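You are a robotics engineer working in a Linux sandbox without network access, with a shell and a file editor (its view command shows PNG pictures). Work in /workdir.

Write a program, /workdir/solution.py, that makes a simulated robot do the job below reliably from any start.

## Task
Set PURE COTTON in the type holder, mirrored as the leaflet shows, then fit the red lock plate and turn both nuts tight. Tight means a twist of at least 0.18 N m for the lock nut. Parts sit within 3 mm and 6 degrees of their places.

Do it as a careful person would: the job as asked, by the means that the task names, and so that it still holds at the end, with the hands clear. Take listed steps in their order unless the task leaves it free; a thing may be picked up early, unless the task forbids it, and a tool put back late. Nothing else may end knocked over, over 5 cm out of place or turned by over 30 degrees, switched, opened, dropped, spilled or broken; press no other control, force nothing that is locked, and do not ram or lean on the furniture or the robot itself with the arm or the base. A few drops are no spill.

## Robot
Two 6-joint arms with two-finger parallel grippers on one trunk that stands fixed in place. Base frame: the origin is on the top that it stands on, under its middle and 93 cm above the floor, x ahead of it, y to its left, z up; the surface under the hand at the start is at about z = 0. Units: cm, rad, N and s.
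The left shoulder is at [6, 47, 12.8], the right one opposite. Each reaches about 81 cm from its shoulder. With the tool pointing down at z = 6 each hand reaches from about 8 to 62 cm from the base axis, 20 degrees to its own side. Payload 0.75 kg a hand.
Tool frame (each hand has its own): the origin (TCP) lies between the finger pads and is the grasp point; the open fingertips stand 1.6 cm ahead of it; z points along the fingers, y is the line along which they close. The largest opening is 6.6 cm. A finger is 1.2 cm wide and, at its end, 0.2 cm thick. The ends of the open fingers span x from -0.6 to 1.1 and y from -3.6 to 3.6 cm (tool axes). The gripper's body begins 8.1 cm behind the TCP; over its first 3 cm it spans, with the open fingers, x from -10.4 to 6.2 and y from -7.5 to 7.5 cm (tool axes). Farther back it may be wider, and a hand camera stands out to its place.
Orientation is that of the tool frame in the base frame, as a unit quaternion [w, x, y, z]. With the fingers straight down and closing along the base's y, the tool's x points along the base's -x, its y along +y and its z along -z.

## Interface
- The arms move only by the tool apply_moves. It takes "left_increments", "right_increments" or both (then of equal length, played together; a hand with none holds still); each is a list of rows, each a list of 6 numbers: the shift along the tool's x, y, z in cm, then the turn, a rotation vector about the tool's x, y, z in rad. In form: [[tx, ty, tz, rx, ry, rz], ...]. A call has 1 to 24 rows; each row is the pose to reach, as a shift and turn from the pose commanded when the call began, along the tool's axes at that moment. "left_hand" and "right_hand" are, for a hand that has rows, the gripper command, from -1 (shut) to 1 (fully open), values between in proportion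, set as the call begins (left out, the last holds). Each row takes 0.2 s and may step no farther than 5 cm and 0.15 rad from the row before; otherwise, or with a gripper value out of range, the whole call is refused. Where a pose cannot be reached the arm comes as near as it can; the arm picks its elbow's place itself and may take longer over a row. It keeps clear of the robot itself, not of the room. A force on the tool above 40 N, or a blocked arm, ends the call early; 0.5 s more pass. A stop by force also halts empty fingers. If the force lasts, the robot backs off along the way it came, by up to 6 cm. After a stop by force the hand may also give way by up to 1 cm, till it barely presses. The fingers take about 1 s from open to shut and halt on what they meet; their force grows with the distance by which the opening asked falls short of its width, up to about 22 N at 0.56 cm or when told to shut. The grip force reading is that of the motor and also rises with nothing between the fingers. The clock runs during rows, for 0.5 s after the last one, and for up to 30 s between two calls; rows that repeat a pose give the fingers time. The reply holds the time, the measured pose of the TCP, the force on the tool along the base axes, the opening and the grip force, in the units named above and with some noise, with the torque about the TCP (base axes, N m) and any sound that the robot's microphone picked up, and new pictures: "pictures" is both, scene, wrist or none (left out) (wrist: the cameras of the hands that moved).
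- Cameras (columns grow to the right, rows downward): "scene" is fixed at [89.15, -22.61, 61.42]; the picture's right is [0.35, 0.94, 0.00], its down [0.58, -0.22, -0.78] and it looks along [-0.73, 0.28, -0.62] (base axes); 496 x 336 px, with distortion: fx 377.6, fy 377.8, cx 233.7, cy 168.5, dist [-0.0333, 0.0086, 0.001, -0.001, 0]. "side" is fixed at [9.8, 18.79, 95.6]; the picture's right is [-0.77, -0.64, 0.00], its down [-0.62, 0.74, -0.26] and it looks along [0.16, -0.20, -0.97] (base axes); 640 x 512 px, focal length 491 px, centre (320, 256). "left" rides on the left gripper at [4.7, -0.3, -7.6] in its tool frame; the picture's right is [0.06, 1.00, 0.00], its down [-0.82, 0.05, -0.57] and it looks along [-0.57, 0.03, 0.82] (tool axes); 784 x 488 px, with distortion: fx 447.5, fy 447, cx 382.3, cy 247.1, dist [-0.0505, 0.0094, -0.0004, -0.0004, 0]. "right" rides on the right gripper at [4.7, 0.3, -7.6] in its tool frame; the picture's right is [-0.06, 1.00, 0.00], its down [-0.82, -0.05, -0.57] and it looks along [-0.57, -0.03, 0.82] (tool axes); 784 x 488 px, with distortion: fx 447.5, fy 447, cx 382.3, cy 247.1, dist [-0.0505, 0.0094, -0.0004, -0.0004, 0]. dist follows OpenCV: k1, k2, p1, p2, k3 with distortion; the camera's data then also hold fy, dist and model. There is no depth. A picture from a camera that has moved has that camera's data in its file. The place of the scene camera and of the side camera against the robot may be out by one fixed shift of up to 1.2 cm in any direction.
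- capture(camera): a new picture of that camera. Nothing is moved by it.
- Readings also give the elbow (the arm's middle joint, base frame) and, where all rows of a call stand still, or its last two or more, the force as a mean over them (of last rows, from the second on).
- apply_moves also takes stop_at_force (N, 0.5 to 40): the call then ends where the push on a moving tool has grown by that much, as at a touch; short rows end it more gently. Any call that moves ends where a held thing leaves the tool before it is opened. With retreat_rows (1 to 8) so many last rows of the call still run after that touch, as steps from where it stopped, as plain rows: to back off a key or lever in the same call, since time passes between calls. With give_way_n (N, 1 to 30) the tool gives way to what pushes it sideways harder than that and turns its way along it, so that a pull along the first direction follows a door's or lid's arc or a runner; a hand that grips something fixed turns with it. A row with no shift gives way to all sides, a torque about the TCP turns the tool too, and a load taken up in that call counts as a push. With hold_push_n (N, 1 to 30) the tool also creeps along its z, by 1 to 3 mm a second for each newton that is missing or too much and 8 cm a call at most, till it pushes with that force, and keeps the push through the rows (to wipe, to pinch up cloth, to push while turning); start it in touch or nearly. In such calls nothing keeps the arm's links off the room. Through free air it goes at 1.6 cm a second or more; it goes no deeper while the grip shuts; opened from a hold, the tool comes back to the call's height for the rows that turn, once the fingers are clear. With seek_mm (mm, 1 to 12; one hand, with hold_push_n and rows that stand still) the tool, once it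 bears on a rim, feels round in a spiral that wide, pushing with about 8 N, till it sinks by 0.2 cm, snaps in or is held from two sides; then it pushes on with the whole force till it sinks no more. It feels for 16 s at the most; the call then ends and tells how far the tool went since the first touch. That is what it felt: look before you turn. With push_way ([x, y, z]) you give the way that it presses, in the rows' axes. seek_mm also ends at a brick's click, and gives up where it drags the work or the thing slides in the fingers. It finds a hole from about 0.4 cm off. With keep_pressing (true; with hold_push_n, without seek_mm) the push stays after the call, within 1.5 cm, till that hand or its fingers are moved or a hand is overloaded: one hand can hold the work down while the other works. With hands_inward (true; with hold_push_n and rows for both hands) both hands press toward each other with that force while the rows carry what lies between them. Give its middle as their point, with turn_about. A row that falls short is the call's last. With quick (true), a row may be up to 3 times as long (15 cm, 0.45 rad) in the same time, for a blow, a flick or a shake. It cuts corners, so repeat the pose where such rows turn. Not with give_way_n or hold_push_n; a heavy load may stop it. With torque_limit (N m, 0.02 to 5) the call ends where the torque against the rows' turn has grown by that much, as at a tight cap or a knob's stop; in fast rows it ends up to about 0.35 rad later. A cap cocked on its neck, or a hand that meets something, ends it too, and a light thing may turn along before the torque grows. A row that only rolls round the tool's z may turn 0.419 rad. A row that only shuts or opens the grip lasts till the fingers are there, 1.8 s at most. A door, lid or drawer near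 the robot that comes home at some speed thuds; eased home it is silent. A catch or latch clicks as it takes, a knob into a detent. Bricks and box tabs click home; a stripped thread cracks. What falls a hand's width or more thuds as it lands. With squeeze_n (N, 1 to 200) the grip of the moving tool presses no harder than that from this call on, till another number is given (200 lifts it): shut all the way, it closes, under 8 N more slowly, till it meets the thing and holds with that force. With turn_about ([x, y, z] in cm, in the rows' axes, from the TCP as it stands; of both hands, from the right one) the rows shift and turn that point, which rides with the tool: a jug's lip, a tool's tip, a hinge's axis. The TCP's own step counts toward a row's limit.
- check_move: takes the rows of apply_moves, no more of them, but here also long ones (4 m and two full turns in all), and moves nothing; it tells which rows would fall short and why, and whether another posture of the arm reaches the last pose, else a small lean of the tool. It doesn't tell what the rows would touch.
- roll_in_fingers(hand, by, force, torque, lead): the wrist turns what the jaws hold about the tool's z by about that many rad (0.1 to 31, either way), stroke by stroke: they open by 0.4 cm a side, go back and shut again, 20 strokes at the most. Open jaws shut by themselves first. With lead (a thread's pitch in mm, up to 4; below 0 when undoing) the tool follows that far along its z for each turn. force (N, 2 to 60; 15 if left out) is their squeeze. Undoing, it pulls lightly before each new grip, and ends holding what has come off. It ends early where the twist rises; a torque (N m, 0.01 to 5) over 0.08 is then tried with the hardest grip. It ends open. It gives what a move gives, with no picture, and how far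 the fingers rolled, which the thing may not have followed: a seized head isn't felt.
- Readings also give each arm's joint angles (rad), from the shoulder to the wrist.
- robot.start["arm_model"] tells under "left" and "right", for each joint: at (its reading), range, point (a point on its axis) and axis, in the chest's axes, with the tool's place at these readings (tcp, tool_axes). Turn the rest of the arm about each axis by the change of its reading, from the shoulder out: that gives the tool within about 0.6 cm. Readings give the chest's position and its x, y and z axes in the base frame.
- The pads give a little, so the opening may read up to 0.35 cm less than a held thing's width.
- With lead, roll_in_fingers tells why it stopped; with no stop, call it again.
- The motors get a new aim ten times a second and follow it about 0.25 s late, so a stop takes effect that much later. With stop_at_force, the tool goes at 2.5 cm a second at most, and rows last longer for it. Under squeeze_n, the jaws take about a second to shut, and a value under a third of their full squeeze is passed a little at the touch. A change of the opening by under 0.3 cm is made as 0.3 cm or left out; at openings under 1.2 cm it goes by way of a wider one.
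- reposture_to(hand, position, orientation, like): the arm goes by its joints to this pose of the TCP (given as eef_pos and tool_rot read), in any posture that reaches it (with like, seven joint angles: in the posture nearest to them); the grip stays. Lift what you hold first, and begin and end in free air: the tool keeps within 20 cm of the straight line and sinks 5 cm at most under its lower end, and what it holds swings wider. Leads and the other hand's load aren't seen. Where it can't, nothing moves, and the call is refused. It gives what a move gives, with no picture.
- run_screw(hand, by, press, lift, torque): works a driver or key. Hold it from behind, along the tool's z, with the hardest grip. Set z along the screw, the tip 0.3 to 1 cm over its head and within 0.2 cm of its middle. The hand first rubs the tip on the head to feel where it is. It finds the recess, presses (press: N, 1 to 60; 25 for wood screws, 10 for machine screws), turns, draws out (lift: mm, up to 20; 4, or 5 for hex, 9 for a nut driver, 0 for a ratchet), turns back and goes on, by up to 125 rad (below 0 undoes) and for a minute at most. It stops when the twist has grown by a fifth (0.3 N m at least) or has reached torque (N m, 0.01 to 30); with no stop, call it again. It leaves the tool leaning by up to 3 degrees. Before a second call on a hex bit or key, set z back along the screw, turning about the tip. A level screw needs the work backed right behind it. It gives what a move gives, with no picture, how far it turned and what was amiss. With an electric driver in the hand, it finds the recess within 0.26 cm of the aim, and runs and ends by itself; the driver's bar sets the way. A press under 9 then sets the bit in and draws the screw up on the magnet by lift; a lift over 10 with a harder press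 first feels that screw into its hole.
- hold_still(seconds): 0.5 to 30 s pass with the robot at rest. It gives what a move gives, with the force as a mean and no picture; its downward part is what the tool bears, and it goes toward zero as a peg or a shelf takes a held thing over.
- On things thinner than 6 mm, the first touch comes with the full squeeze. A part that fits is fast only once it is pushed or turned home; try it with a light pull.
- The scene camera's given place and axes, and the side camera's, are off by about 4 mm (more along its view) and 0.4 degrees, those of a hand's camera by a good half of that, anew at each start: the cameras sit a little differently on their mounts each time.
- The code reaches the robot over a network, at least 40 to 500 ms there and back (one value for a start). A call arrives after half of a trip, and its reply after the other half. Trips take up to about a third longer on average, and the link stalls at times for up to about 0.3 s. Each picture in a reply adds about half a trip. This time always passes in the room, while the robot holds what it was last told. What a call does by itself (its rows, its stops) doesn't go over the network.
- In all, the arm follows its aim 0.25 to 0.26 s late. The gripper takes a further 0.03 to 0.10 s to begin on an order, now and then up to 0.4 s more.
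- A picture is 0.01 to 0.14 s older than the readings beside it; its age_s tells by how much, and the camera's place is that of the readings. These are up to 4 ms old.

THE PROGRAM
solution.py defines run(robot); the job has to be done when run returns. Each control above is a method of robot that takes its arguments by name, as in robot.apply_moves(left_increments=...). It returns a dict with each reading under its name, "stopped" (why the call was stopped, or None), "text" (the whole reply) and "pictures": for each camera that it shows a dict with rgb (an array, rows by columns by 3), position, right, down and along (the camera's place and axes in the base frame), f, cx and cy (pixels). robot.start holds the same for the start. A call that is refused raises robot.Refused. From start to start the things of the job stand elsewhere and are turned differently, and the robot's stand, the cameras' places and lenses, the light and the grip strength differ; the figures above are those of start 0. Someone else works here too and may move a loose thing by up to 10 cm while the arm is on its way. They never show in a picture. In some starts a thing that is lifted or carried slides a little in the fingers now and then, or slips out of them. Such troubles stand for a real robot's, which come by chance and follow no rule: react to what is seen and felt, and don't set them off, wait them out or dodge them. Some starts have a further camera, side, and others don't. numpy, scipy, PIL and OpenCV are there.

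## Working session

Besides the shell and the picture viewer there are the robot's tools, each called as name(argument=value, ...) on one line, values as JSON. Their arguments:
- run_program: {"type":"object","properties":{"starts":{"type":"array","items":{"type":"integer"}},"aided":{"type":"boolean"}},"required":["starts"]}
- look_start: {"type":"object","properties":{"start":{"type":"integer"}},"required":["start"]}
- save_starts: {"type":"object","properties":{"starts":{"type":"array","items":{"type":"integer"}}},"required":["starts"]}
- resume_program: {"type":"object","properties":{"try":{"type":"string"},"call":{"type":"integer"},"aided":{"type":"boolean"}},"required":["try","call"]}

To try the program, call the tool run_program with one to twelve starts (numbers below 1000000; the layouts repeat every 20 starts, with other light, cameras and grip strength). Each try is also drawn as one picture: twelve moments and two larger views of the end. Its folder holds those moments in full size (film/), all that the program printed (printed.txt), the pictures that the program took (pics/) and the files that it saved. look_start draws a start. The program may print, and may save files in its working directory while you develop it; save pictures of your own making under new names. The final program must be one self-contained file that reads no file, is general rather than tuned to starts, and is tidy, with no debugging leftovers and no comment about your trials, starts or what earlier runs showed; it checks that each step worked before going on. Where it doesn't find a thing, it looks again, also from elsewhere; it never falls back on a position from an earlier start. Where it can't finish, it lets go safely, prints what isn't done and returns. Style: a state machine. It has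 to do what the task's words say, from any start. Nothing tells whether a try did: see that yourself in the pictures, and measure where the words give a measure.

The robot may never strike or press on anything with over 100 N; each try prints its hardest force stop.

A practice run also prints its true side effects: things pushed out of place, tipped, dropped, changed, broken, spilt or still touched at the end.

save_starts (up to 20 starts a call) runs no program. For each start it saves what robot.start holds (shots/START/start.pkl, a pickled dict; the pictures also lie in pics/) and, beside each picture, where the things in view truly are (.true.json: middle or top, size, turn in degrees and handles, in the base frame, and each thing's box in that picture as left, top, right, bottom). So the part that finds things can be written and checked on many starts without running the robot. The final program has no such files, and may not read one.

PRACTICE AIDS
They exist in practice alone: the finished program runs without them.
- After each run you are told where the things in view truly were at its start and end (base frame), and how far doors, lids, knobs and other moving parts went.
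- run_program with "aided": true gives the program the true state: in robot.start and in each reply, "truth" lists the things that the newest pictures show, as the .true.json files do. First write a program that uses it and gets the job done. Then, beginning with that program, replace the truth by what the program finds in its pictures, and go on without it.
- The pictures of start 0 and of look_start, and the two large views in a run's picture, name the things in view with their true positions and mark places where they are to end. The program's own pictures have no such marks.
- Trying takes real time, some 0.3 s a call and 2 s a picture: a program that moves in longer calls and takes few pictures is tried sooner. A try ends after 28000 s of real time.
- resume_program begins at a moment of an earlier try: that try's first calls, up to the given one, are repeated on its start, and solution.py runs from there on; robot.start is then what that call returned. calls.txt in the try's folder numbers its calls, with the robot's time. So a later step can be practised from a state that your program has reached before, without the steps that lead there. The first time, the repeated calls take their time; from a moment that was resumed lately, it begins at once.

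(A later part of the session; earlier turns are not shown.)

run_program(starts=[220,221,222,223,224,225,226,236,237,238])

```text
start 220: the program ran to its end; ended at 1230 s after 601 calls; force stops 0; side effects: none; picture: runs/044_start220/film.png
truly, at the start (base frame, cm): type holder middle [26.1, -6.6, 2.7], turned 83.0 degrees; diamond type middle [20.3, 20.9, 1.1], turned 166.0 degrees; letter e type middle [36.6, -12.0, 2.3], turned -56.0 degrees; letter r type middle [51.8, 9.3, 1.1], turned 84.0 degrees; letter u type middle [35.3, -7.8, 2.3], turned 149.0 degrees; letter p type middle [43.5, 14.7, 2.3], turned -13.0 degrees; diamond type middle [34.8, 2.5, 2.3], turned 118.0 degrees; letter n type middle [34.4, 7.8, 2.3], turned -156.0 degrees; letter o type middle [21.1, 13.5, 2.3], turned 174.0 degrees; letter t type middle [46.6, -23.5, 2.3], turned 113.0 degrees; letter t type middle [27.5, 14.6, 2.3], turned 131.0 degrees; letter o type middle [38.7, -25.2, 2.3], turned 28.0 degrees; letter c type middle [17.5, -0.8, 2.3], turned 150.0 degrees; lock plate middle [46.0, 1.1, 1.6], turned 17.0 degrees; lock nut middle [45.2, -8.9, 1.8], turned -105.0 degrees; lock nut middle [32.2, -23.1, 1.8], turned 40.0 degrees
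truly, at the end (base frame, cm): type holder middle [25.8, -7.3, 2.7], turned 84.0 degrees; diamond type middle [23.8, -4.8, 3.3], turned 84.0 degrees; letter e type middle [23.0, -12.0, 3.3], turned 84.0 degrees; letter r type middle [23.2, -10.3, 3.3], turned 84.0 degrees; letter u type middle [23.4, -8.5, 3.3], turned 84.0 degrees; letter p type middle [23.6, -6.6, 3.3], turned 84.0 degrees; diamond type middle [22.8, -13.8, 3.3], turned 84.0 degrees; letter n type middle [27.3, -14.4, 3.3], turned -96.0 degrees; letter o type middle [28.1, -7.1, 3.3], turned -96.0 degrees; letter t type middle [27.7, -10.6, 3.3], turned 84.0 degrees; letter t type middle [27.9, -8.9, 3.3], turned 84.0 degrees; letter o type middle [27.5, -12.4, 3.3], turned 84.0 degrees; letter c type middle [28.3, -5.1, 3.3], turned 84.0 degrees; lock plate middle [26.4, -1.2, 2.5], turned 85.0 degrees; lock nut middle [29.3, -0.4, 3.6], turned -120.0 degrees; lock nut middle [23.8, 0.2, 3.6], turned 68.0 degrees
The type is set, the plate is fitted and both nuts are tight.

start 221: the program ran to its end; ended at 1082 s after 545 calls; force stops 0; side effects: none; picture: runs/044_start221/film.png
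truly, at the start (base frame, cm): type holder middle [34.0, 0.6, 2.7], turned -90.0 degrees; diamond type middle [46.0, 18.9, 2.3], turned -52.0 degrees; letter e type middle [43.3, -9.3, 2.3], turned -107.0 degrees; letter r type middle [18.5, 4.8, 0.9], turned -109.0 degrees; letter u type middle [49.9, -18.8, 2.3], turned -112.0 degrees; letter p type middle [23.4, 1.7, 2.3], turned 53.0 degrees; diamond type middle [44.0, 13.6, 2.3], turned 40.0 degrees; letter n type middle [51.5, 9.1, 2.3], turned 13.0 degrees; letter o type middle [49.5, -8.1, 2.3], turned -76.0 degrees; letter t type middle [53.6, -2.9, 2.3], turned 85.0 degrees; letter t type middle [35.7, 14.5, 2.3], turned 171.0 degrees; letter o type middle [23.4, -16.4, 2.3], turned 175.0 degrees; letter c type middle [23.3, 13.4, 2.3], turned -159.0 degrees; lock plate middle [44.5, 1.7, 1.6], turned 90.0 degrees; lock nut middle [34.3, -20.7, 1.8], turned 2.0 degrees; lock nut middle [23.8, -6.4, 1.8], turned -126.0 degrees
truly, at the end (base frame, cm): type holder middle [33.9, 1.0, 2.7], turned -92.0 degrees; diamond type middle [36.0, -1.5, 3.3], turned 87.0 degrees; letter e type middle [36.3, 5.9, 3.3], turned -92.0 degrees; letter r type middle [36.2, 4.2, 3.3], turned -92.0 degrees; letter u type middle [36.2, 2.4, 3.3], turned -92.0 degrees; letter p type middle [36.1, 0.5, 3.3], turned -92.0 degrees; diamond type middle [36.3, 7.8, 3.3], turned 88.0 degrees; letter n type middle [31.8, 8.0, 3.3], turned 88.0 degrees; letter o type middle [31.6, 0.6, 3.3], turned -92.0 degrees; letter t type middle [31.7, 4.2, 3.3], turned -92.0 degrees; letter t type middle [31.6, 2.5, 3.3], turned -92.0 degrees; letter o type middle [31.8, 6.0, 3.3], turned 88.0 degrees; letter c type middle [31.5, -1.3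, 3.3], turned -92.0 degrees; lock plate middle [33.7, -5.2, 2.5], turned -92.0 degrees; lock nut middle [30.9, -6.1, 3.6], turned 22.0 degrees; lock nut middle [36.5, -6.3, 3.6], turned -162.0 degrees
The type is set, the plate is fitted and both nuts are tight.

start 222: the program ran to its end; ended at 1199 s after 604 calls; force stops 0; side effects: none; picture: runs/044_start222/film.png
truly, at the start (base frame, cm): type holder middle [21.8, 0.4, 2.7], turned 98.0 degrees; diamond type middle [38.2, -7.9, 2.3], turned -51.0 degrees; letter e type middle [31.1, -14.8, 2.3], turned 51.0 degrees; letter r type middle [41.2, -2.2, 2.3], turned 49.0 degrees; letter u type middle [24.7, -13.8, 2.3], turned -61.0 degrees; letter p type middle [49.2, -3.9, 2.3], turned 126.0 degrees; diamond type middle [48.5, -17.4, 2.3], turned -128.0 degrees; letter n type middle [45.5, 0.2, 2.3], turned 80.0 degrees; letter o type middle [46.9, 15.2, 2.3], turned 38.0 degrees; letter t type middle [52.1, -9.2, 2.3], turned 162.0 degrees; letter t type middle [34.1, -7.8, 2.3], turned -54.0 degrees; letter o type middle [22.0, -18.1, 2.3], turned 58.0 degrees; letter c type middle [30.7, 18.2, 2.3], turned -70.0 degrees; lock plate middle [36.1, 6.5, 1.6], turned -94.0 degrees; lock nut middle [39.8, 19.2, 1.8], turned 119.0 degrees; lock nut middle [49.4, 21.2, 1.8], turned 128.0 degrees
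truly, at the end (base frame, cm): type holder middle [21.6, 0.4, 2.7], turned 99.0 degrees; diamond type middle [20.4, -6.7, 3.3], turned -81.0 degrees; letter e type middle [20.1, -4.9, 3.3], turned 99.0 degrees; letter r type middle [19.9, -3.2, 3.3], turned 99.0 degrees; letter u type middle [19.6, -1.3, 3.3], turned 99.0 degrees; letter p type middle [19.3, 0.5, 3.3], turned 99.0 degrees; diamond type middle [19.0, 2.3, 3.3], turned -81.0 degrees; letter n type middle [24.8, -6.1, 3.3], turned 99.0 degrees; letter o type middle [23.7, 1.2, 3.3], turned -81.0 degrees; letter t type middle [24.0, -0.7, 3.3], turned 99.0 degrees; letter t type middle [24.2, -2.3, 3.3], turned 99.0 degrees; letter o type middle [24.5, -4.2, 3.3], turned 99.0 degrees; letter c type middle [23.4, 3.2, 3.3], turned 99.0 degrees; lock plate middle [20.6, 6.5, 2.5], turned 99.0 degrees; lock nut middle [23.2, 7.9, 3.6], turned 102.0 degrees; lock nut middle [17.7, 7.1, 3.6], turned 110.0 degrees
set_part: the O slipped out of the left hand
set_part: the lock plate slipped out of the left hand
The type is set, the plate is fitted and both nuts are tight.

start 223: the program ran to its end; ended at 1097 s after 596 calls; force stops 0; side effects: none; picture: runs/044_start223/film.png
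truly, at the start (base frame, cm): type holder middle [32.8, 5.9, 2.7], turned -176.0 degrees; diamond type middle [42.1, -8.1, 2.3], turned -175.0 degrees; letter e type middle [37.8, -2.1, 2.3], turned 109.0 degrees; letter r type middle [46.7, 1.0, 2.3], turned -140.0 degrees; letter u type middle [50.7, -15.7, 2.3], turned 120.0 degrees; letter p type middle [35.5, -13.7, 2.3], turned -105.0 degrees; diamond type middle [43.9, -18.7, 2.3], turned -26.0 degrees; letter n type middle [28.8, -22.3, 2.3], turned -68.0 degrees; letter o type middle [22.9, 17.5, 2.3], turned 115.0 degrees; letter t type middle [18.4, -20.8, 0.8], turned -177.0 degrees; letter t type middle [18.4, 24.3, 1.1], turned -111.0 degrees; letter o type middle [51.3, 4.1, 2.3], turned -103.0 degrees; letter c type middle [30.8, -10.8, 2.3], turned 162.0 degrees; lock plate middle [50.4, 11.6, 1.6], turned -99.0 degrees; lock nut middle [48.0, -9.7, 1.8], turned 46.0 degrees; lock nut middle [20.1, 6.5, 1.1], turned -137.0 degrees
truly, at the end (base frame, cm): type holder middle [32.9, 6.1, 2.7], turned -177.0 degrees; diamond type middle [30.8, 3.7, 3.3], turned -177.0 degrees; letter e type middle [38.0, 4.1, 3.3], turned -177.0 degrees; letter r type middle [36.3, 4.0, 3.3], turned -177.0 degrees; letter u type middle [34.5, 3.9, 3.3], turned -177.0 degrees; letter p type middle [32.6, 3.8, 3.3], turned -177.0 degrees; diamond type middle [39.9, 4.2, 3.3], turned 3.0 degrees; letter n type middle [39.7, 8.7, 3.3], turned 3.0 degrees; letter o type middle [37.7, 8.6, 3.3], turned -177.0 degrees; letter t type middle [34.2, 8.4, 3.3], turned -177.0 degrees; letter t type middle [35.9, 8.5, 3.3], turned -177.0 degrees; letter o type middle [32.3, 8.3, 3.3], turned -177.0 degrees; letter c type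 middle [30.4, 8.2, 3.3], turned -177.0 degrees; lock plate middle [26.7, 5.7, 2.5], turned -177.0 degrees; lock nut middle [25.9, 2.8, 3.6], turned 101.0 degrees; lock nut middle [25.6, 8.4, 3.6], turned 112.0 degrees
The type is set, the plate is fitted and both nuts are tight.

start 224: the program ran to its end; ended at 1418 s after 632 calls; force stops 0; side effects: none; picture: runs/044_start224/film.png
truly, at the start (base frame, cm): type holder middle [34.0, 0.6, 2.7], turned -90.0 degrees; diamond type middle [42.1, 13.5, 2.3], turned 96.0 degrees; letter e type middle [23.6, -25.5, 1.1], turned 0.0 degrees; letter r type middle [36.3, 17.5, 2.3], turned -102.0 degrees; letter u type middle [22.0, -14.4, 2.3], turned -19.0 degrees; letter p type middle [49.9, -16.6, 2.3], turned -38.0 degrees; diamond type middle [45.2, -13.2, 2.3], turned -139.0 degrees; letter n type middle [44.5, -18.7, 2.3], turned -13.0 degrees; letter o type middle [45.6, 21.5, 2.3], turned 110.0 degrees; letter t type middle [43.7, 4.4, 2.3], turned 45.0 degrees; letter t type middle [50.7, 15.8, 2.3], turned 161.0 degrees; letter o type middle [24.4, -8.2, 2.3], turned 164.0 degrees; letter c type middle [34.5, -12.8, 2.3], turned -118.0 degrees; lock plate middle [20.2, 22.2, 1.3], turned -6.0 degrees; lock nut middle [26.3, -4.2, 1.8], turned -96.0 degrees; lock nut middle [24.2, 7.0, 1.8], turned -100.0 degrees
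truly, at the end (base frame, cm): type holder middle [34.0, 1.0, 2.7], turned -90.0 degrees; diamond type middle [36.2, 7.8, 3.3], turned 90.0 degrees; letter e type middle [36.2, 6.0, 3.3], turned -90.0 degrees; letter r type middle [36.2, 4.3, 3.3], turned -90.0 degrees; letter u type middle [36.3, 2.4, 3.3], turned -90.0 degrees; letter p type middle [36.3, 0.6, 3.3], turned -89.0 degrees; diamond type middle [36.3, -1.4, 3.3], turned -90.0 degrees; letter n type middle [31.8, 7.9, 3.3], turned -90.0 degrees; letter o type middle [31.8, 0.5, 3.3], turned -90.0 degrees; letter t type middle [31.7, 4.1, 3.3], turned -90.0 degrees; letter t type middle [31.8, 2.4, 3.3], turned -90.0 degrees; letter o type middle [31.8, 5.9, 3.3], turned 90.0 degrees; letter c type middle [31.8, -1.4, 3.3], turned -90.0 degrees; lock plate middle [20.2, 22.2, 1.3], turned -1.0 degrees; lock nut middle [26.3, -4.2, 1.8], turned -96.0 degrees; lock nut middle [24.2, 7.0, 1.8], turned -100.0 degrees
pick: the part was not gripped
Not done: the lock plate is not in its place; the lock nut is not in its place; the lock nut is not in its place.

start 225: the program ran to its end; ended at 1210 s after 662 calls; force stops 0; side effects: none; picture: runs/044_start225/film.png
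truly, at the start (base frame, cm): type holder middle [29.0, -4.4, 2.7], turned -90.0 degrees; diamond type middle [42.3, 17.7, 2.3], turned -155.0 degrees; letter e type middle [48.5, -11.3, 2.3], turned 129.0 degrees; letter r type middle [31.7, 9.6, 2.3], turned -21.0 degrees; letter u type middle [25.8, -21.8, 2.3], turned -22.0 degrees; letter p type middle [47.7, 10.0, 2.3], turned 25.0 degrees; diamond type middle [38.3, -13.4, 2.3], turned 162.0 degrees; letter n type middle [16.5, -24.9, 2.3], turned -161.0 degrees; letter o type middle [13.9, 5.6, 1.0], turned 149.0 degrees; letter t type middle [18.1, -15.6, 2.3], turned -175.0 degrees; letter t type middle [18.4, 0.0, 2.3], turned -38.0 degrees; letter o type middle [22.8, 13.7, 2.3], turned -78.0 degrees; letter c type middle [41.1, 11.4, 2.3], turned 107.0 degrees; lock plate middle [40.1, 1.4, 1.6], turned -95.0 degrees; lock nut middle [32.4, 14.1, 1.8], turned 43.0 degrees; lock nut middle [47.3, -2.7, 1.8], turned 178.0 degrees
truly, at the end (base frame, cm): type holder middle [28.6, -4.3, 2.7], turned -92.0 degrees; diamond type middle [30.8, -6.7, 3.3], turned -92.0 degrees; letter e type middle [31.0, 0.6, 3.3], turned -92.0 degrees; letter r type middle [30.9, -1.1, 3.3], turned -92.0 degrees; letter u type middle [30.9, -3.0, 3.3], turned -92.0 degrees; letter p type middle [30.8, -4.8, 3.3], turned -92.0 degrees; diamond type middle [31.1, 2.5, 3.3], turned 88.0 degrees; letter n type middle [26.6, 2.7, 3.3], turned -92.0 degrees; letter o type middle [26.3, -4.7, 3.3], turned -92.0 degrees; letter t type middle [26.4, -2.8, 3.3], turned -92.0 degrees; letter t type middle [26.5, -1.1, 3.3], turned -92.0 degrees; letter o type middle [26.5, 0.7, 3.3], turned -92.0 degrees; letter c type middle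 [26.3, -6.6, 3.3], turned -92.0 degrees; lock plate middle [28.4, -10.5, 2.5], turned -92.0 degrees; lock nut middle [25.6, -11.4, 3.6], turned -7.0 degrees; lock nut middle [31.2, -11.6, 3.6], turned 111.0 degrees
set_part: the T slipped out of the right hand
The type is set, the plate is fitted and both nuts are tight.

start 226: the program ran to its end; ended at 1449 s after 656 calls; force stops 0; side effects: none; picture: runs/044_start226/film.png
truly, at the start (base frame, cm): type holder middle [39.1, -6.1, 2.7], turned -96.0 degrees; diamond type middle [23.8, -0.7, 2.3], turned 30.0 degrees; letter e type middle [52.3, -16.7, 2.3], turned -24.0 degrees; letter r type middle [29.0, 19.2, 2.3], turned 39.0 degrees; letter u type middle [23.1, -21.8, 2.3], turned -14.0 degrees; letter p type middle [55.9, -5.8, 0.9], turned 72.0 degrees; diamond type middle [47.7, -11.4, 2.3], turned 97.0 degrees; letter n type middle [18.3, -17.0, 1.1], turned -70.0 degrees; letter o type middle [42.3, 9.9, 2.3], turned -62.0 degrees; letter t type middle [30.6, -10.9, 2.3], turned -31.0 degrees; letter t type middle [33.4, 14.3, 2.3], turned 66.0 degrees; letter o type middle [49.1, -6.2, 2.3], turned 123.0 degrees; letter c type middle [26.1, 5.8, 2.3], turned 113.0 degrees; lock plate middle [50.9, 10.3, 1.6], turned 177.0 degrees; lock nut middle [43.9, 20.6, 1.8], turned 98.0 degrees; lock nut middle [48.6, 19.3, 1.8], turned -154.0 degrees
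truly, at the end (base frame, cm): type holder middle [39.1, -5.5, 2.7], turned -99.0 degrees; diamond type middle [40.9, -8.1, 3.3], turned 81.0 degrees; letter e type middle [42.0, -0.9, 3.3], turned -99.0 degrees; letter r type middle [41.8, -2.6, 3.3], turned -99.0 degrees; letter u type middle [41.5, -4.4, 3.3], turned -99.0 degrees; letter p type middle [41.2, -6.2, 3.3], turned -99.0 degrees; diamond type middle [42.3, 0.9, 3.3], turned 81.0 degrees; letter n type middle [37.9, 1.7, 3.3], turned 82.0 degrees; letter o type middle [36.8, -5.6, 3.3], turned -98.0 degrees; letter t type middle [37.3, -2.1, 3.3], turned -98.0 degrees; letter t type middle [37.1, -3.8, 3.3], turned -98.0 degrees; letter o type middle [37.6, -0.2, 3.3], turned 82.0 degrees; letter c type middle [36.5, -7.5, 3.3], turned -98.0 degrees; lock plate middle [38.2, -11.6, 2.5], turned -99.0 degrees; lock nut middle [35.2, -12.2, 3.6], turned 52.0 degrees; lock nut middle [40.8, -13.0, 3.6], turned 77.0 degrees
The type is set, the plate is fitted and both nuts are tight.

start 236: the program ran to its end; ended at 1105 s after 586 calls; force stops 0; side effects: none; picture: runs/044_start236/film.png
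truly, at the start (base frame, cm): type holder middle [34.0, 0.6, 2.7], turned -90.0 degrees; diamond type middle [22.2, 1.1, 2.3], turned 92.0 degrees; letter e type middle [22.0, 7.1, 2.3], turned -176.0 degrees; letter r type middle [43.0, -2.7, 2.3], turned -131.0 degrees; letter u type middle [45.9, -21.3, 2.3], turned -104.0 degrees; letter p type middle [26.3, 10.5, 2.3], turned 154.0 degrees; diamond type middle [26.1, -12.3, 2.3], turned 87.0 degrees; letter n type middle [18.9, -16.6, 1.0], turned 111.0 degrees; letter o type middle [36.5, 16.6, 2.3], turned -63.0 degrees; letter t type middle [41.7, -10.1, 2.3], turned -133.0 degrees; letter t type middle [52.2, 18.5, 2.3], turned 29.0 degrees; letter o type middle [28.8, -21.5, 2.3], turned 164.0 degrees; letter c type middle [47.5, 12.6, 2.3], turned -176.0 degrees; lock plate middle [47.0, 7.5, 1.6], turned -90.0 degrees; lock nut middle [28.1, 19.6, 1.8], turned 141.0 degrees; lock nut middle [52.1, -5.2, 1.8], turned 171.0 degrees
truly, at the end (base frame, cm): type holder middle [33.9, 1.1, 2.7], turned -92.0 degrees; diamond type middle [36.1, -1.3, 3.3], turned 89.0 degrees; letter e type middle [36.3, 6.1, 3.3], turned -92.0 degrees; letter r type middle [36.3, 4.4, 3.3], turned -92.0 degrees; letter u type middle [36.2, 2.5, 3.3], turned -91.0 degrees; letter p type middle [36.1, 0.6, 3.3], turned -91.0 degrees; diamond type middle [36.4, 7.9, 3.3], turned 88.0 degrees; letter n type middle [31.9, 8.1, 3.3], turned -92.0 degrees; letter o type middle [31.6, 0.8, 3.3], turned -92.0 degrees; letter t type middle [31.7, 4.3, 3.3], turned -92.0 degrees; letter t type middle [31.7, 2.6, 3.3], turned -92.0 degrees; letter o type middle [31.8, 6.2, 3.3], turned 88.0 degrees; letter c type middle [31.6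, -1.2, 3.3], turned -92.0 degrees; lock plate middle [33.7, -5.0, 2.5], turned -91.0 degrees; lock nut middle [30.9, -6.0, 3.6], turned 44.0 degrees; lock nut middle [36.5, -6.1, 3.6], turned 87.0 degrees
set_part: the U slipped out of the right hand
set_part: the right arm was stopped: out of reach
The type is set, the plate is fitted and both nuts are tight.

start 237: the program ran to its end; ended at 1528 s after 724 calls; force stops 0; side effects: none; picture: runs/044_start237/film.png
truly, at the start (base frame, cm): type holder middle [23.5, -1.5, 2.7], turned -99.0 degrees; diamond type middle [42.1, -2.0, 2.3], turned -27.0 degrees; letter e type middle [33.5, -3.6, 2.3], turned 52.0 degrees; letter r type middle [41.3, 18.7, 2.3], turned -167.0 degrees; letter u type middle [33.0, -25.1, 1.1], turned -9.0 degrees; letter p type middle [25.9, 26.0, 0.9], turned -106.0 degrees; diamond type middle [46.3, -21.2, 2.3], turned -114.0 degrees; letter n type middle [51.5, -15.3, 2.3], turned 123.0 degrees; letter o type middle [49.7, 16.8, 2.3], turned 85.0 degrees; letter t type middle [39.1, -25.2, 0.8], turned 2.0 degrees; letter t type middle [32.4, 13.9, 2.3], turned -161.0 degrees; letter o type middle [39.7, 2.0, 2.3], turned 78.0 degrees; letter c type middle [39.8, 9.8, 2.3], turned 139.0 degrees; lock plate middle [47.0, 7.5, 1.6], turned -90.0 degrees; lock nut middle [53.7, -4.6, 1.8], turned 13.0 degrees; lock nut middle [45.6, -16.6, 1.8], turned -75.0 degrees
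truly, at the end (base frame, cm): type holder middle [23.1, -1.7, 2.7], turned -101.0 degrees; diamond type middle [26.6, 4.6, 3.3], turned 79.0 degrees; letter e type middle [26.2, 2.8, 3.3], turned -101.0 degrees; letter r type middle [25.9, 1.1, 3.3], turned -101.0 degrees; letter u type middle [25.6, -0.8, 3.3], turned -100.0 degrees; letter p type middle [25.3, -2.6, 3.3], turned -101.0 degrees; diamond type middle [24.9, -4.6, 3.3], turned -101.0 degrees; letter n type middle [22.2, 5.5, 3.3], turned 79.0 degrees; letter o type middle [20.8, -1.8, 3.3], turned 79.0 degrees; letter t type middle [21.2, 0.1, 3.3], turned -101.0 degrees; letter t type middle [21.5, 1.7, 3.3], turned -101.0 degrees; letter o type middle [21.8, 3.6, 3.3], turned 79.0 degrees; letter c type middle [20.4, -3.7, 3.3], turned -101.0 degrees; lock plate middle [21.9, -7.8, 2.5], turned -100.0 degrees; lock nut middle [19.1, -8.3, 3.6], turned 78.0 degrees; lock nut middle [24.6, -9.3, 3.6], turned -35.0 degrees
pick: the E slipped out of the left hand
pick: the T slipped out of the right hand
The type is set, the plate is fitted and both nuts are tight.

start 238: the program ran to its end; ended at 1335 s after 646 calls; force stops 0; side effects: none; picture: runs/044_start238/film.png
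truly, at the start (base frame, cm): type holder middle [35.9, -2.3, 2.7], turned 85.0 degrees; diamond type middle [39.8, 10.5, 2.3], turned 116.0 degrees; letter e type middle [37.5, -21.3, 2.3], turned 170.0 degrees; letter r type middle [18.6, 18.6, 0.9], turned 23.0 degrees; letter u type middle [44.7, -18.1, 2.3], turned 157.0 degrees; letter p type middle [18.6, -0.7, 0.9], turned 114.0 degrees; diamond type middle [22.4, -15.4, 2.3], turned -46.0 degrees; letter n type middle [23.7, 4.8, 2.3], turned -125.0 degrees; letter o type middle [44.0, -10.2, 2.3], turned -127.0 degrees; letter t type middle [51.7, 0.4, 2.3], turned 70.0 degrees; letter t type middle [30.0, 14.7, 2.3], turned 168.0 degrees; letter o type middle [48.5, -15.1, 2.3], turned -15.0 degrees; letter c type middle [43.8, 19.0, 2.3], turned 19.0 degrees; lock plate middle [50.5, 6.3, 1.6], turned -88.0 degrees; lock nut middle [23.7, 15.3, 1.8], turned -97.0 degrees; lock nut middle [53.1, 15.1, 1.8], turned 94.0 degrees
truly, at the end (base frame, cm): type holder middle [36.0, -2.5, 2.7], turned 85.0 degrees; diamond type middle [33.2, -9.2, 3.3], turned 85.0 degrees; letter e type middle [33.4, -7.3, 3.3], turned 85.0 degrees; letter r type middle [33.5, -5.7, 3.3], turned 85.0 degrees; letter u type middle [33.6, -3.8, 3.3], turned 85.0 degrees; letter p type middle [33.8, -2.0, 3.3], turned 85.0 degrees; diamond type middle [34.0, -0.1, 3.3], turned -95.0 degrees; letter n type middle [37.7, -9.7, 3.3], turned -95.0 degrees; letter o type middle [38.3, -2.3, 3.3], turned -95.0 degrees; letter t type middle [38.0, -5.8, 3.3], turned 85.0 degrees; letter t type middle [38.2, -4.2, 3.3], turned 85.0 degrees; letter o type middle [37.8, -7.7, 3.3], turned 85.0 degrees; letter c type middle [38.5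, -0.4, 3.3], turned 85.0 degrees; lock plate middle [36.5, 3.6, 2.5], turned 85.0 degrees; lock nut middle [33.9, 4.9, 3.6], turned -63.0 degrees; lock nut middle [39.4, 4.4, 3.6], turned 85.0 degrees
The type is set, the plate is fitted and both nuts are tight.
```

```bash
cd /workdir && cat dev/hooks.py && tail -75 runs/044_start224/calls.txt | awk '{printf "%s %s %s | ", $1,$2,$4} END{print ""}' && ls runs/044_start224/pics | tail -60 | tr '\n' ' '
```

```text
# ===== dev hooks =====
import pickle, time, traceback, builtins
LOGFILE = open('log.txt', 'w', buffering=1)
def print(*a, **k):
    builtins.print(*a, file=LOGFILE)
    if a and isinstance(a[0], str) and (': ' in a[0][:24] or a[0].startswith(('The ', 'the '))) and not a[0].startswith(' '): builtins.print(f'[{now():.0f}]', *[str(x)[:150] for x in a])
np.set_printoptions(precision=2, suppress=True, linewidth=200)
LOG = {'views': [], 'job': None, 'truth': None, 'state': ''}
def tw(T): return pose_to_twist(T) * [1, 1, 1, 57.3, 57.3, 57.3]
def now(): return LOG['job'].link.reading.get('time', 0)
def hook(cls, name, after=None, before=None):
    f = getattr(cls, name) if cls else globals()[name]
    def g(*a, **k):
        if before: before(*a, **k)
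        r = f(*a, **k)
        if after: after(r, *a, **k)
        return r
    g.__name__ = name
    if cls: setattr(cls, name, g)
    else: globals()[name] = g
def desc(p): return f"{p.kind.name if p.sure else '?' + p.kind.name}@{p.centre}y{yaw_of(p.pose) / DEG:.0f}t{tilt_of(p.pose) / DEG:.0f}"
def _look(v, arm):
    j = LOG['job']; v.index = len(LOG['views'])
    LOG['views'].append(dict(jpg=cv2.imencode('.webp', v.rgb, [cv2.IMWRITE_WEBP_QUALITY, 97])[1], K=v.K, pose=v.pose, clear=np.packbits(v.clear), side=arm.side, gap=arm.gap, tool=arm.tool, mount=arm.mount(),
        q=arm.angles, state=LOG['state'], time=now(), load=arm.load and (arm.load.kind.name, arm.load.pose.copy()), mat=j.bench.mat, holder=j.bench.holder,
        cal=(j.calibration.mean.copy(), j.calibration.covariance.copy()), truth=LOG['truth'], places=[(p.kind.name, p.spot.copy(), p.filled) for p in j.bench.places], parts=[(p.kind.name, p.pose.copy(), p.sure) for p in j.bench.parts]))
    print(f'   look #{v.index} {arm.side} t={now():.0f}')
hook(Arm, 'look', _look)
def _match(r, s, view, cover=(), by_ends=False):
    H = r.holder; LOG['views'][view.index]['seen_holder'] = H
    t = next((t for t in LOG['truth'] or [] if 'holder' in t['name']), None)
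    print(f'      holder {r.score:.2f} off {tw(inv(s.calibration.holder()) @ H)} at {H[:2, 3]} {yaw_of(H) / DEG:.1f}', f"true {t['centre'][:2]} {t['yaw']}" if t else '')
hook(Skills, 'match_holder', _match)
def _place(r, s, view, holder, place): print(f'      place {place.kind.name} {r[0].score:.2f} n{r[0].count} off {r[1] * [1, 1, 1, 57.3, 57.3, 57.3]}')
hook(Skills, 'see_place', _place)
def _nudge(r, a, target, *x, **k):
    H = LOG['job'].bench.holder[:3, :3]
    print(f'         nudge miss {H.T @ (apply(a.tool, TIP) - apply(target, TIP))} {"trim" * bool(norm((target - LOG["before"])[:3] @ (0, 0, -a.kinematics.hand, 1)) < 1e-4)} F {np.round(H.T @ a.read("contact_force"))} t={now():.0f}')
hook(Arm, 'nudge', _nudge, lambda a, *x, **k: LOG.update(before=a.tool))
hook(Skills, 'steer', lambda r, s, t, w, *x: print(f'        steer {r}'))
hook(Arm, 'roll', lambda r, a, by, *x, **k: print(f'         roll {by:.2f} -> {r and r[:17]} q5 {a.joints[5]:.2f} twist {a.twist:.2f} gap {a.gap} z {a.tool[2, 3]:.2f} t={now():.0f}'))
hook(Arm, 'grip', lambda r, a, o, *x, **k: o == 0 and print(f'         shut gap {a.gap} gf {a.read("grip_force")}'))
hook(Bench, 'confirm', lambda r, b, v, e: print('      confirm', r and desc(r)))
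hook(None, 'searched', lambda r, v, p, *a: print(f'      searched {r.score:.2f} n{r.count} moved {tw(inv(p.pose) @ r.pose)}'))
LOG['moves'] = []
def _play(r, a, poses, opening=None, **k):
    LOG['moves'].append(dict(side=a.side, state=LOG['state'], t=now(), rows=a.kinematics.inverse(np.array(poses))[0], cmd=a.joints, q=a.angles, raw=a.read('joint angles') if f'{a.side}_joint angles' in a.link.reading else None, F=a.read('contact_force'), load=bool(a.load), stopped=r))
hook(Arm, 'play', _play)
def _capture(f):
    def g(**k):
        r = f(**k); LOG['truth'] = r.get('truth'); return r
    return g
class Spy:
    def __init__(s, r): s.r = r; s.capture = _capture(r.capture)
    def __getattr__(s, n): return getattr(s.r, n)
def _load(b, s, view):
    LOG['views'][view.index]['seen_load'] = s.arm.load.pose.copy()
    print(f'      load {b.score:.2f} n{b.count} vs plan {tw(inv(s.plan.grip.hold) @ s.arm.mount() @ b.pose)} gap {s.arm.gap}')
hook(Skills, 'see_load', _load)
def _call(r, s, name, **k):
    extra = [l for l in r['text'].split('\n') if not l.startswith(('left_', 'right_', 'chest', 'time', 'taken')) and 'joints allow' not in l and 'torque grew' not in l]
    if extra: print('      reply:', extra)
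hook(Link, 'call', _call)
hook(None, 'read_block', lambda r, *a: print('      read_block', desc(r[0]), r[0].kind.size, r[0].pose[:3, 2], r[1]))
hook(None, 'identify', lambda r, *a: print(f'      identify {r[0]:.2f}', r[1] and desc(r[1])))
def _state(name):
    def before(s, **k):
        LOG['state'] = name
        if name != 'choose': print(f'{name} t={now():.0f} cpu={time.process_time() - LOG["cpu"]:.0f} {s.arm.side}')
        if name in ('approach',): p = s.plan; print(f'   {p.grip.arm.side} {desc(p.grip.part)} -> {"place" if p.place else "aside " + str(p.spot[:3, 3]) + " tilt %.0f" % (tilt_of(p.spot) / DEG)} tooltilt {angle_between((p.grip.part.pose @ p.grip.tool)[:3, 2], -Z) / DEG:.0f} open {p.grip.opening:.1f} cost {p.cost:.1f}')
        if name == 'inspect': print('  ', desc(s.doubtful))
    def after(r, s, **k):
        if name == 'survey' and s.unseen is None: print('   mat', s.bench.mat[:2, 3], yaw_of(s.bench.mat) / DEG, 'parts', len(s.bench.parts)); [print('     ', desc(p)) for p in s.bench.parts]
    hook(Job, name, after, before)
for n in ('find_holder', 'calibrate', 'survey', 'choose', 'inspect', 'approach', 'go_down', 'push', 'pick', 'put_aside', 'set_part', 'release', 'check_holder', 'reach_nut', 'run_nut_down', 'tighten_nut', 'recover', 'finish', 'choose_for_load', 'begin_survey'):
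    if hasattr(Job, n): _state(n)
def run(robot):
    LOG['cpu'] = time.process_time()
    LOG['job'] = job = Job(Spy(robot))
    try: job.run()
    except Exception: print('ERROR: ' + traceback.format_exc()[-140:]); print(' ' + traceback.format_exc())
    finally: pickle.dump(LOG['views'], open('views.pkl', 'wb')); pickle.dump(LOG['moves'], open('moves.pkl', 'wb'))
558 1246.8 apply_moves | 559 1247.4 capture | 560 1252.4 apply_moves | 561 1252.9 capture | 562 1256.3 apply_moves | 563 1256.8 capture | 564 1260.6 apply_moves | 565 1261.1 capture | 566 1264.2 apply_moves | 567 1264.6 capture | 568 1268.3 apply_moves | 569 1268.8 capture | 570 1272.0 apply_moves | 571 1272.6 capture | 572 1275.8 apply_moves | 573 1276.3 capture | 574 1279.4 apply_moves | 575 1280.0 capture | 576 1283.4 apply_moves | 577 1283.9 capture | 578 1286.9 apply_moves | 579 1287.4 capture | 580 1291.5 apply_moves | 581 1292.0 capture | 582 1295.8 apply_moves | 583 1296.4 capture | 584 1301.0 apply_moves | 585 1301.6 capture | 586 1307.7 apply_moves | 587 1309.7 apply_moves | 588 1313.8 apply_moves | 589 1314.3 capture | 590 1320.3 apply_moves | 591 1324.3 apply_moves | 592 1324.8 capture | 593 1327.8 apply_moves | 594 1328.2 capture | 595 1332.0 apply_moves | 596 1332.5 capture | 597 1337.4 apply_moves | 598 1337.9 capture | 599 1341.0 apply_moves | 600 1341.6 capture | 601 1345.3 apply_moves | 602 1345.8 capture | 603 1348.9 apply_moves | 604 1349.4 capture | 605 1352.7 apply_moves | 606 1353.1 capture | 607 1356.2 apply_moves | 608 1356.7 capture | 609 1360.7 apply_moves | 610 1361.2 capture | 611 1364.6 apply_moves | 612 1365.1 capture | 613 1368.5 apply_moves | 614 1369.0 capture | 615 1372.9 apply_moves | 616 1373.3 capture | 617 1377.3 apply_moves | 618 1377.8 capture | 619 1381.4 apply_moves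 | 620 1381.9 capture | 621 1388.1 apply_moves | 622 1390.6 apply_moves | 623 1395.5 apply_moves | 624 1396.0 capture | 625 1399.7 apply_moves | 626 1400.1 capture | 627 1404.0 apply_moves | 628 1404.4 capture | 629 1407.0 apply_moves | 630 1407.4 capture | 631 1415.4 apply_moves | 632 1417.9 apply_moves | 
625_left.json 625_left.png 627_left.json 627_left.png 629_left.json 629_left.png 631_left.json 631_left.png 633_left.json 633_left.png 635_left.json 635_left.png 637_left.json 637_left.png 639_left.json 639_left.png 641_left.json 641_left.png 644_left.json 644_left.png 648_right.json 648_right.png 651_right.json 651_right.png 653_right.json 653_right.png 655_right.json 655_right.png 657_right.json 657_right.png 659_right.json 659_right.png 661_right.json 661_right.png 663_right.json 663_right.png 665_right.json 665_right.png 667_right.json 667_right.png 669_right.json 669_right.png 671_right.json 671_right.png 673_right.json 673_right.png 676_right.json 676_right.png 678_right.json 678_right.png 680_right.json 680_right.png 684_left.json 684_left.png 686_left.json 686_left.png 688_left.json 688_left.png 690_left.json 690_left.png 
```

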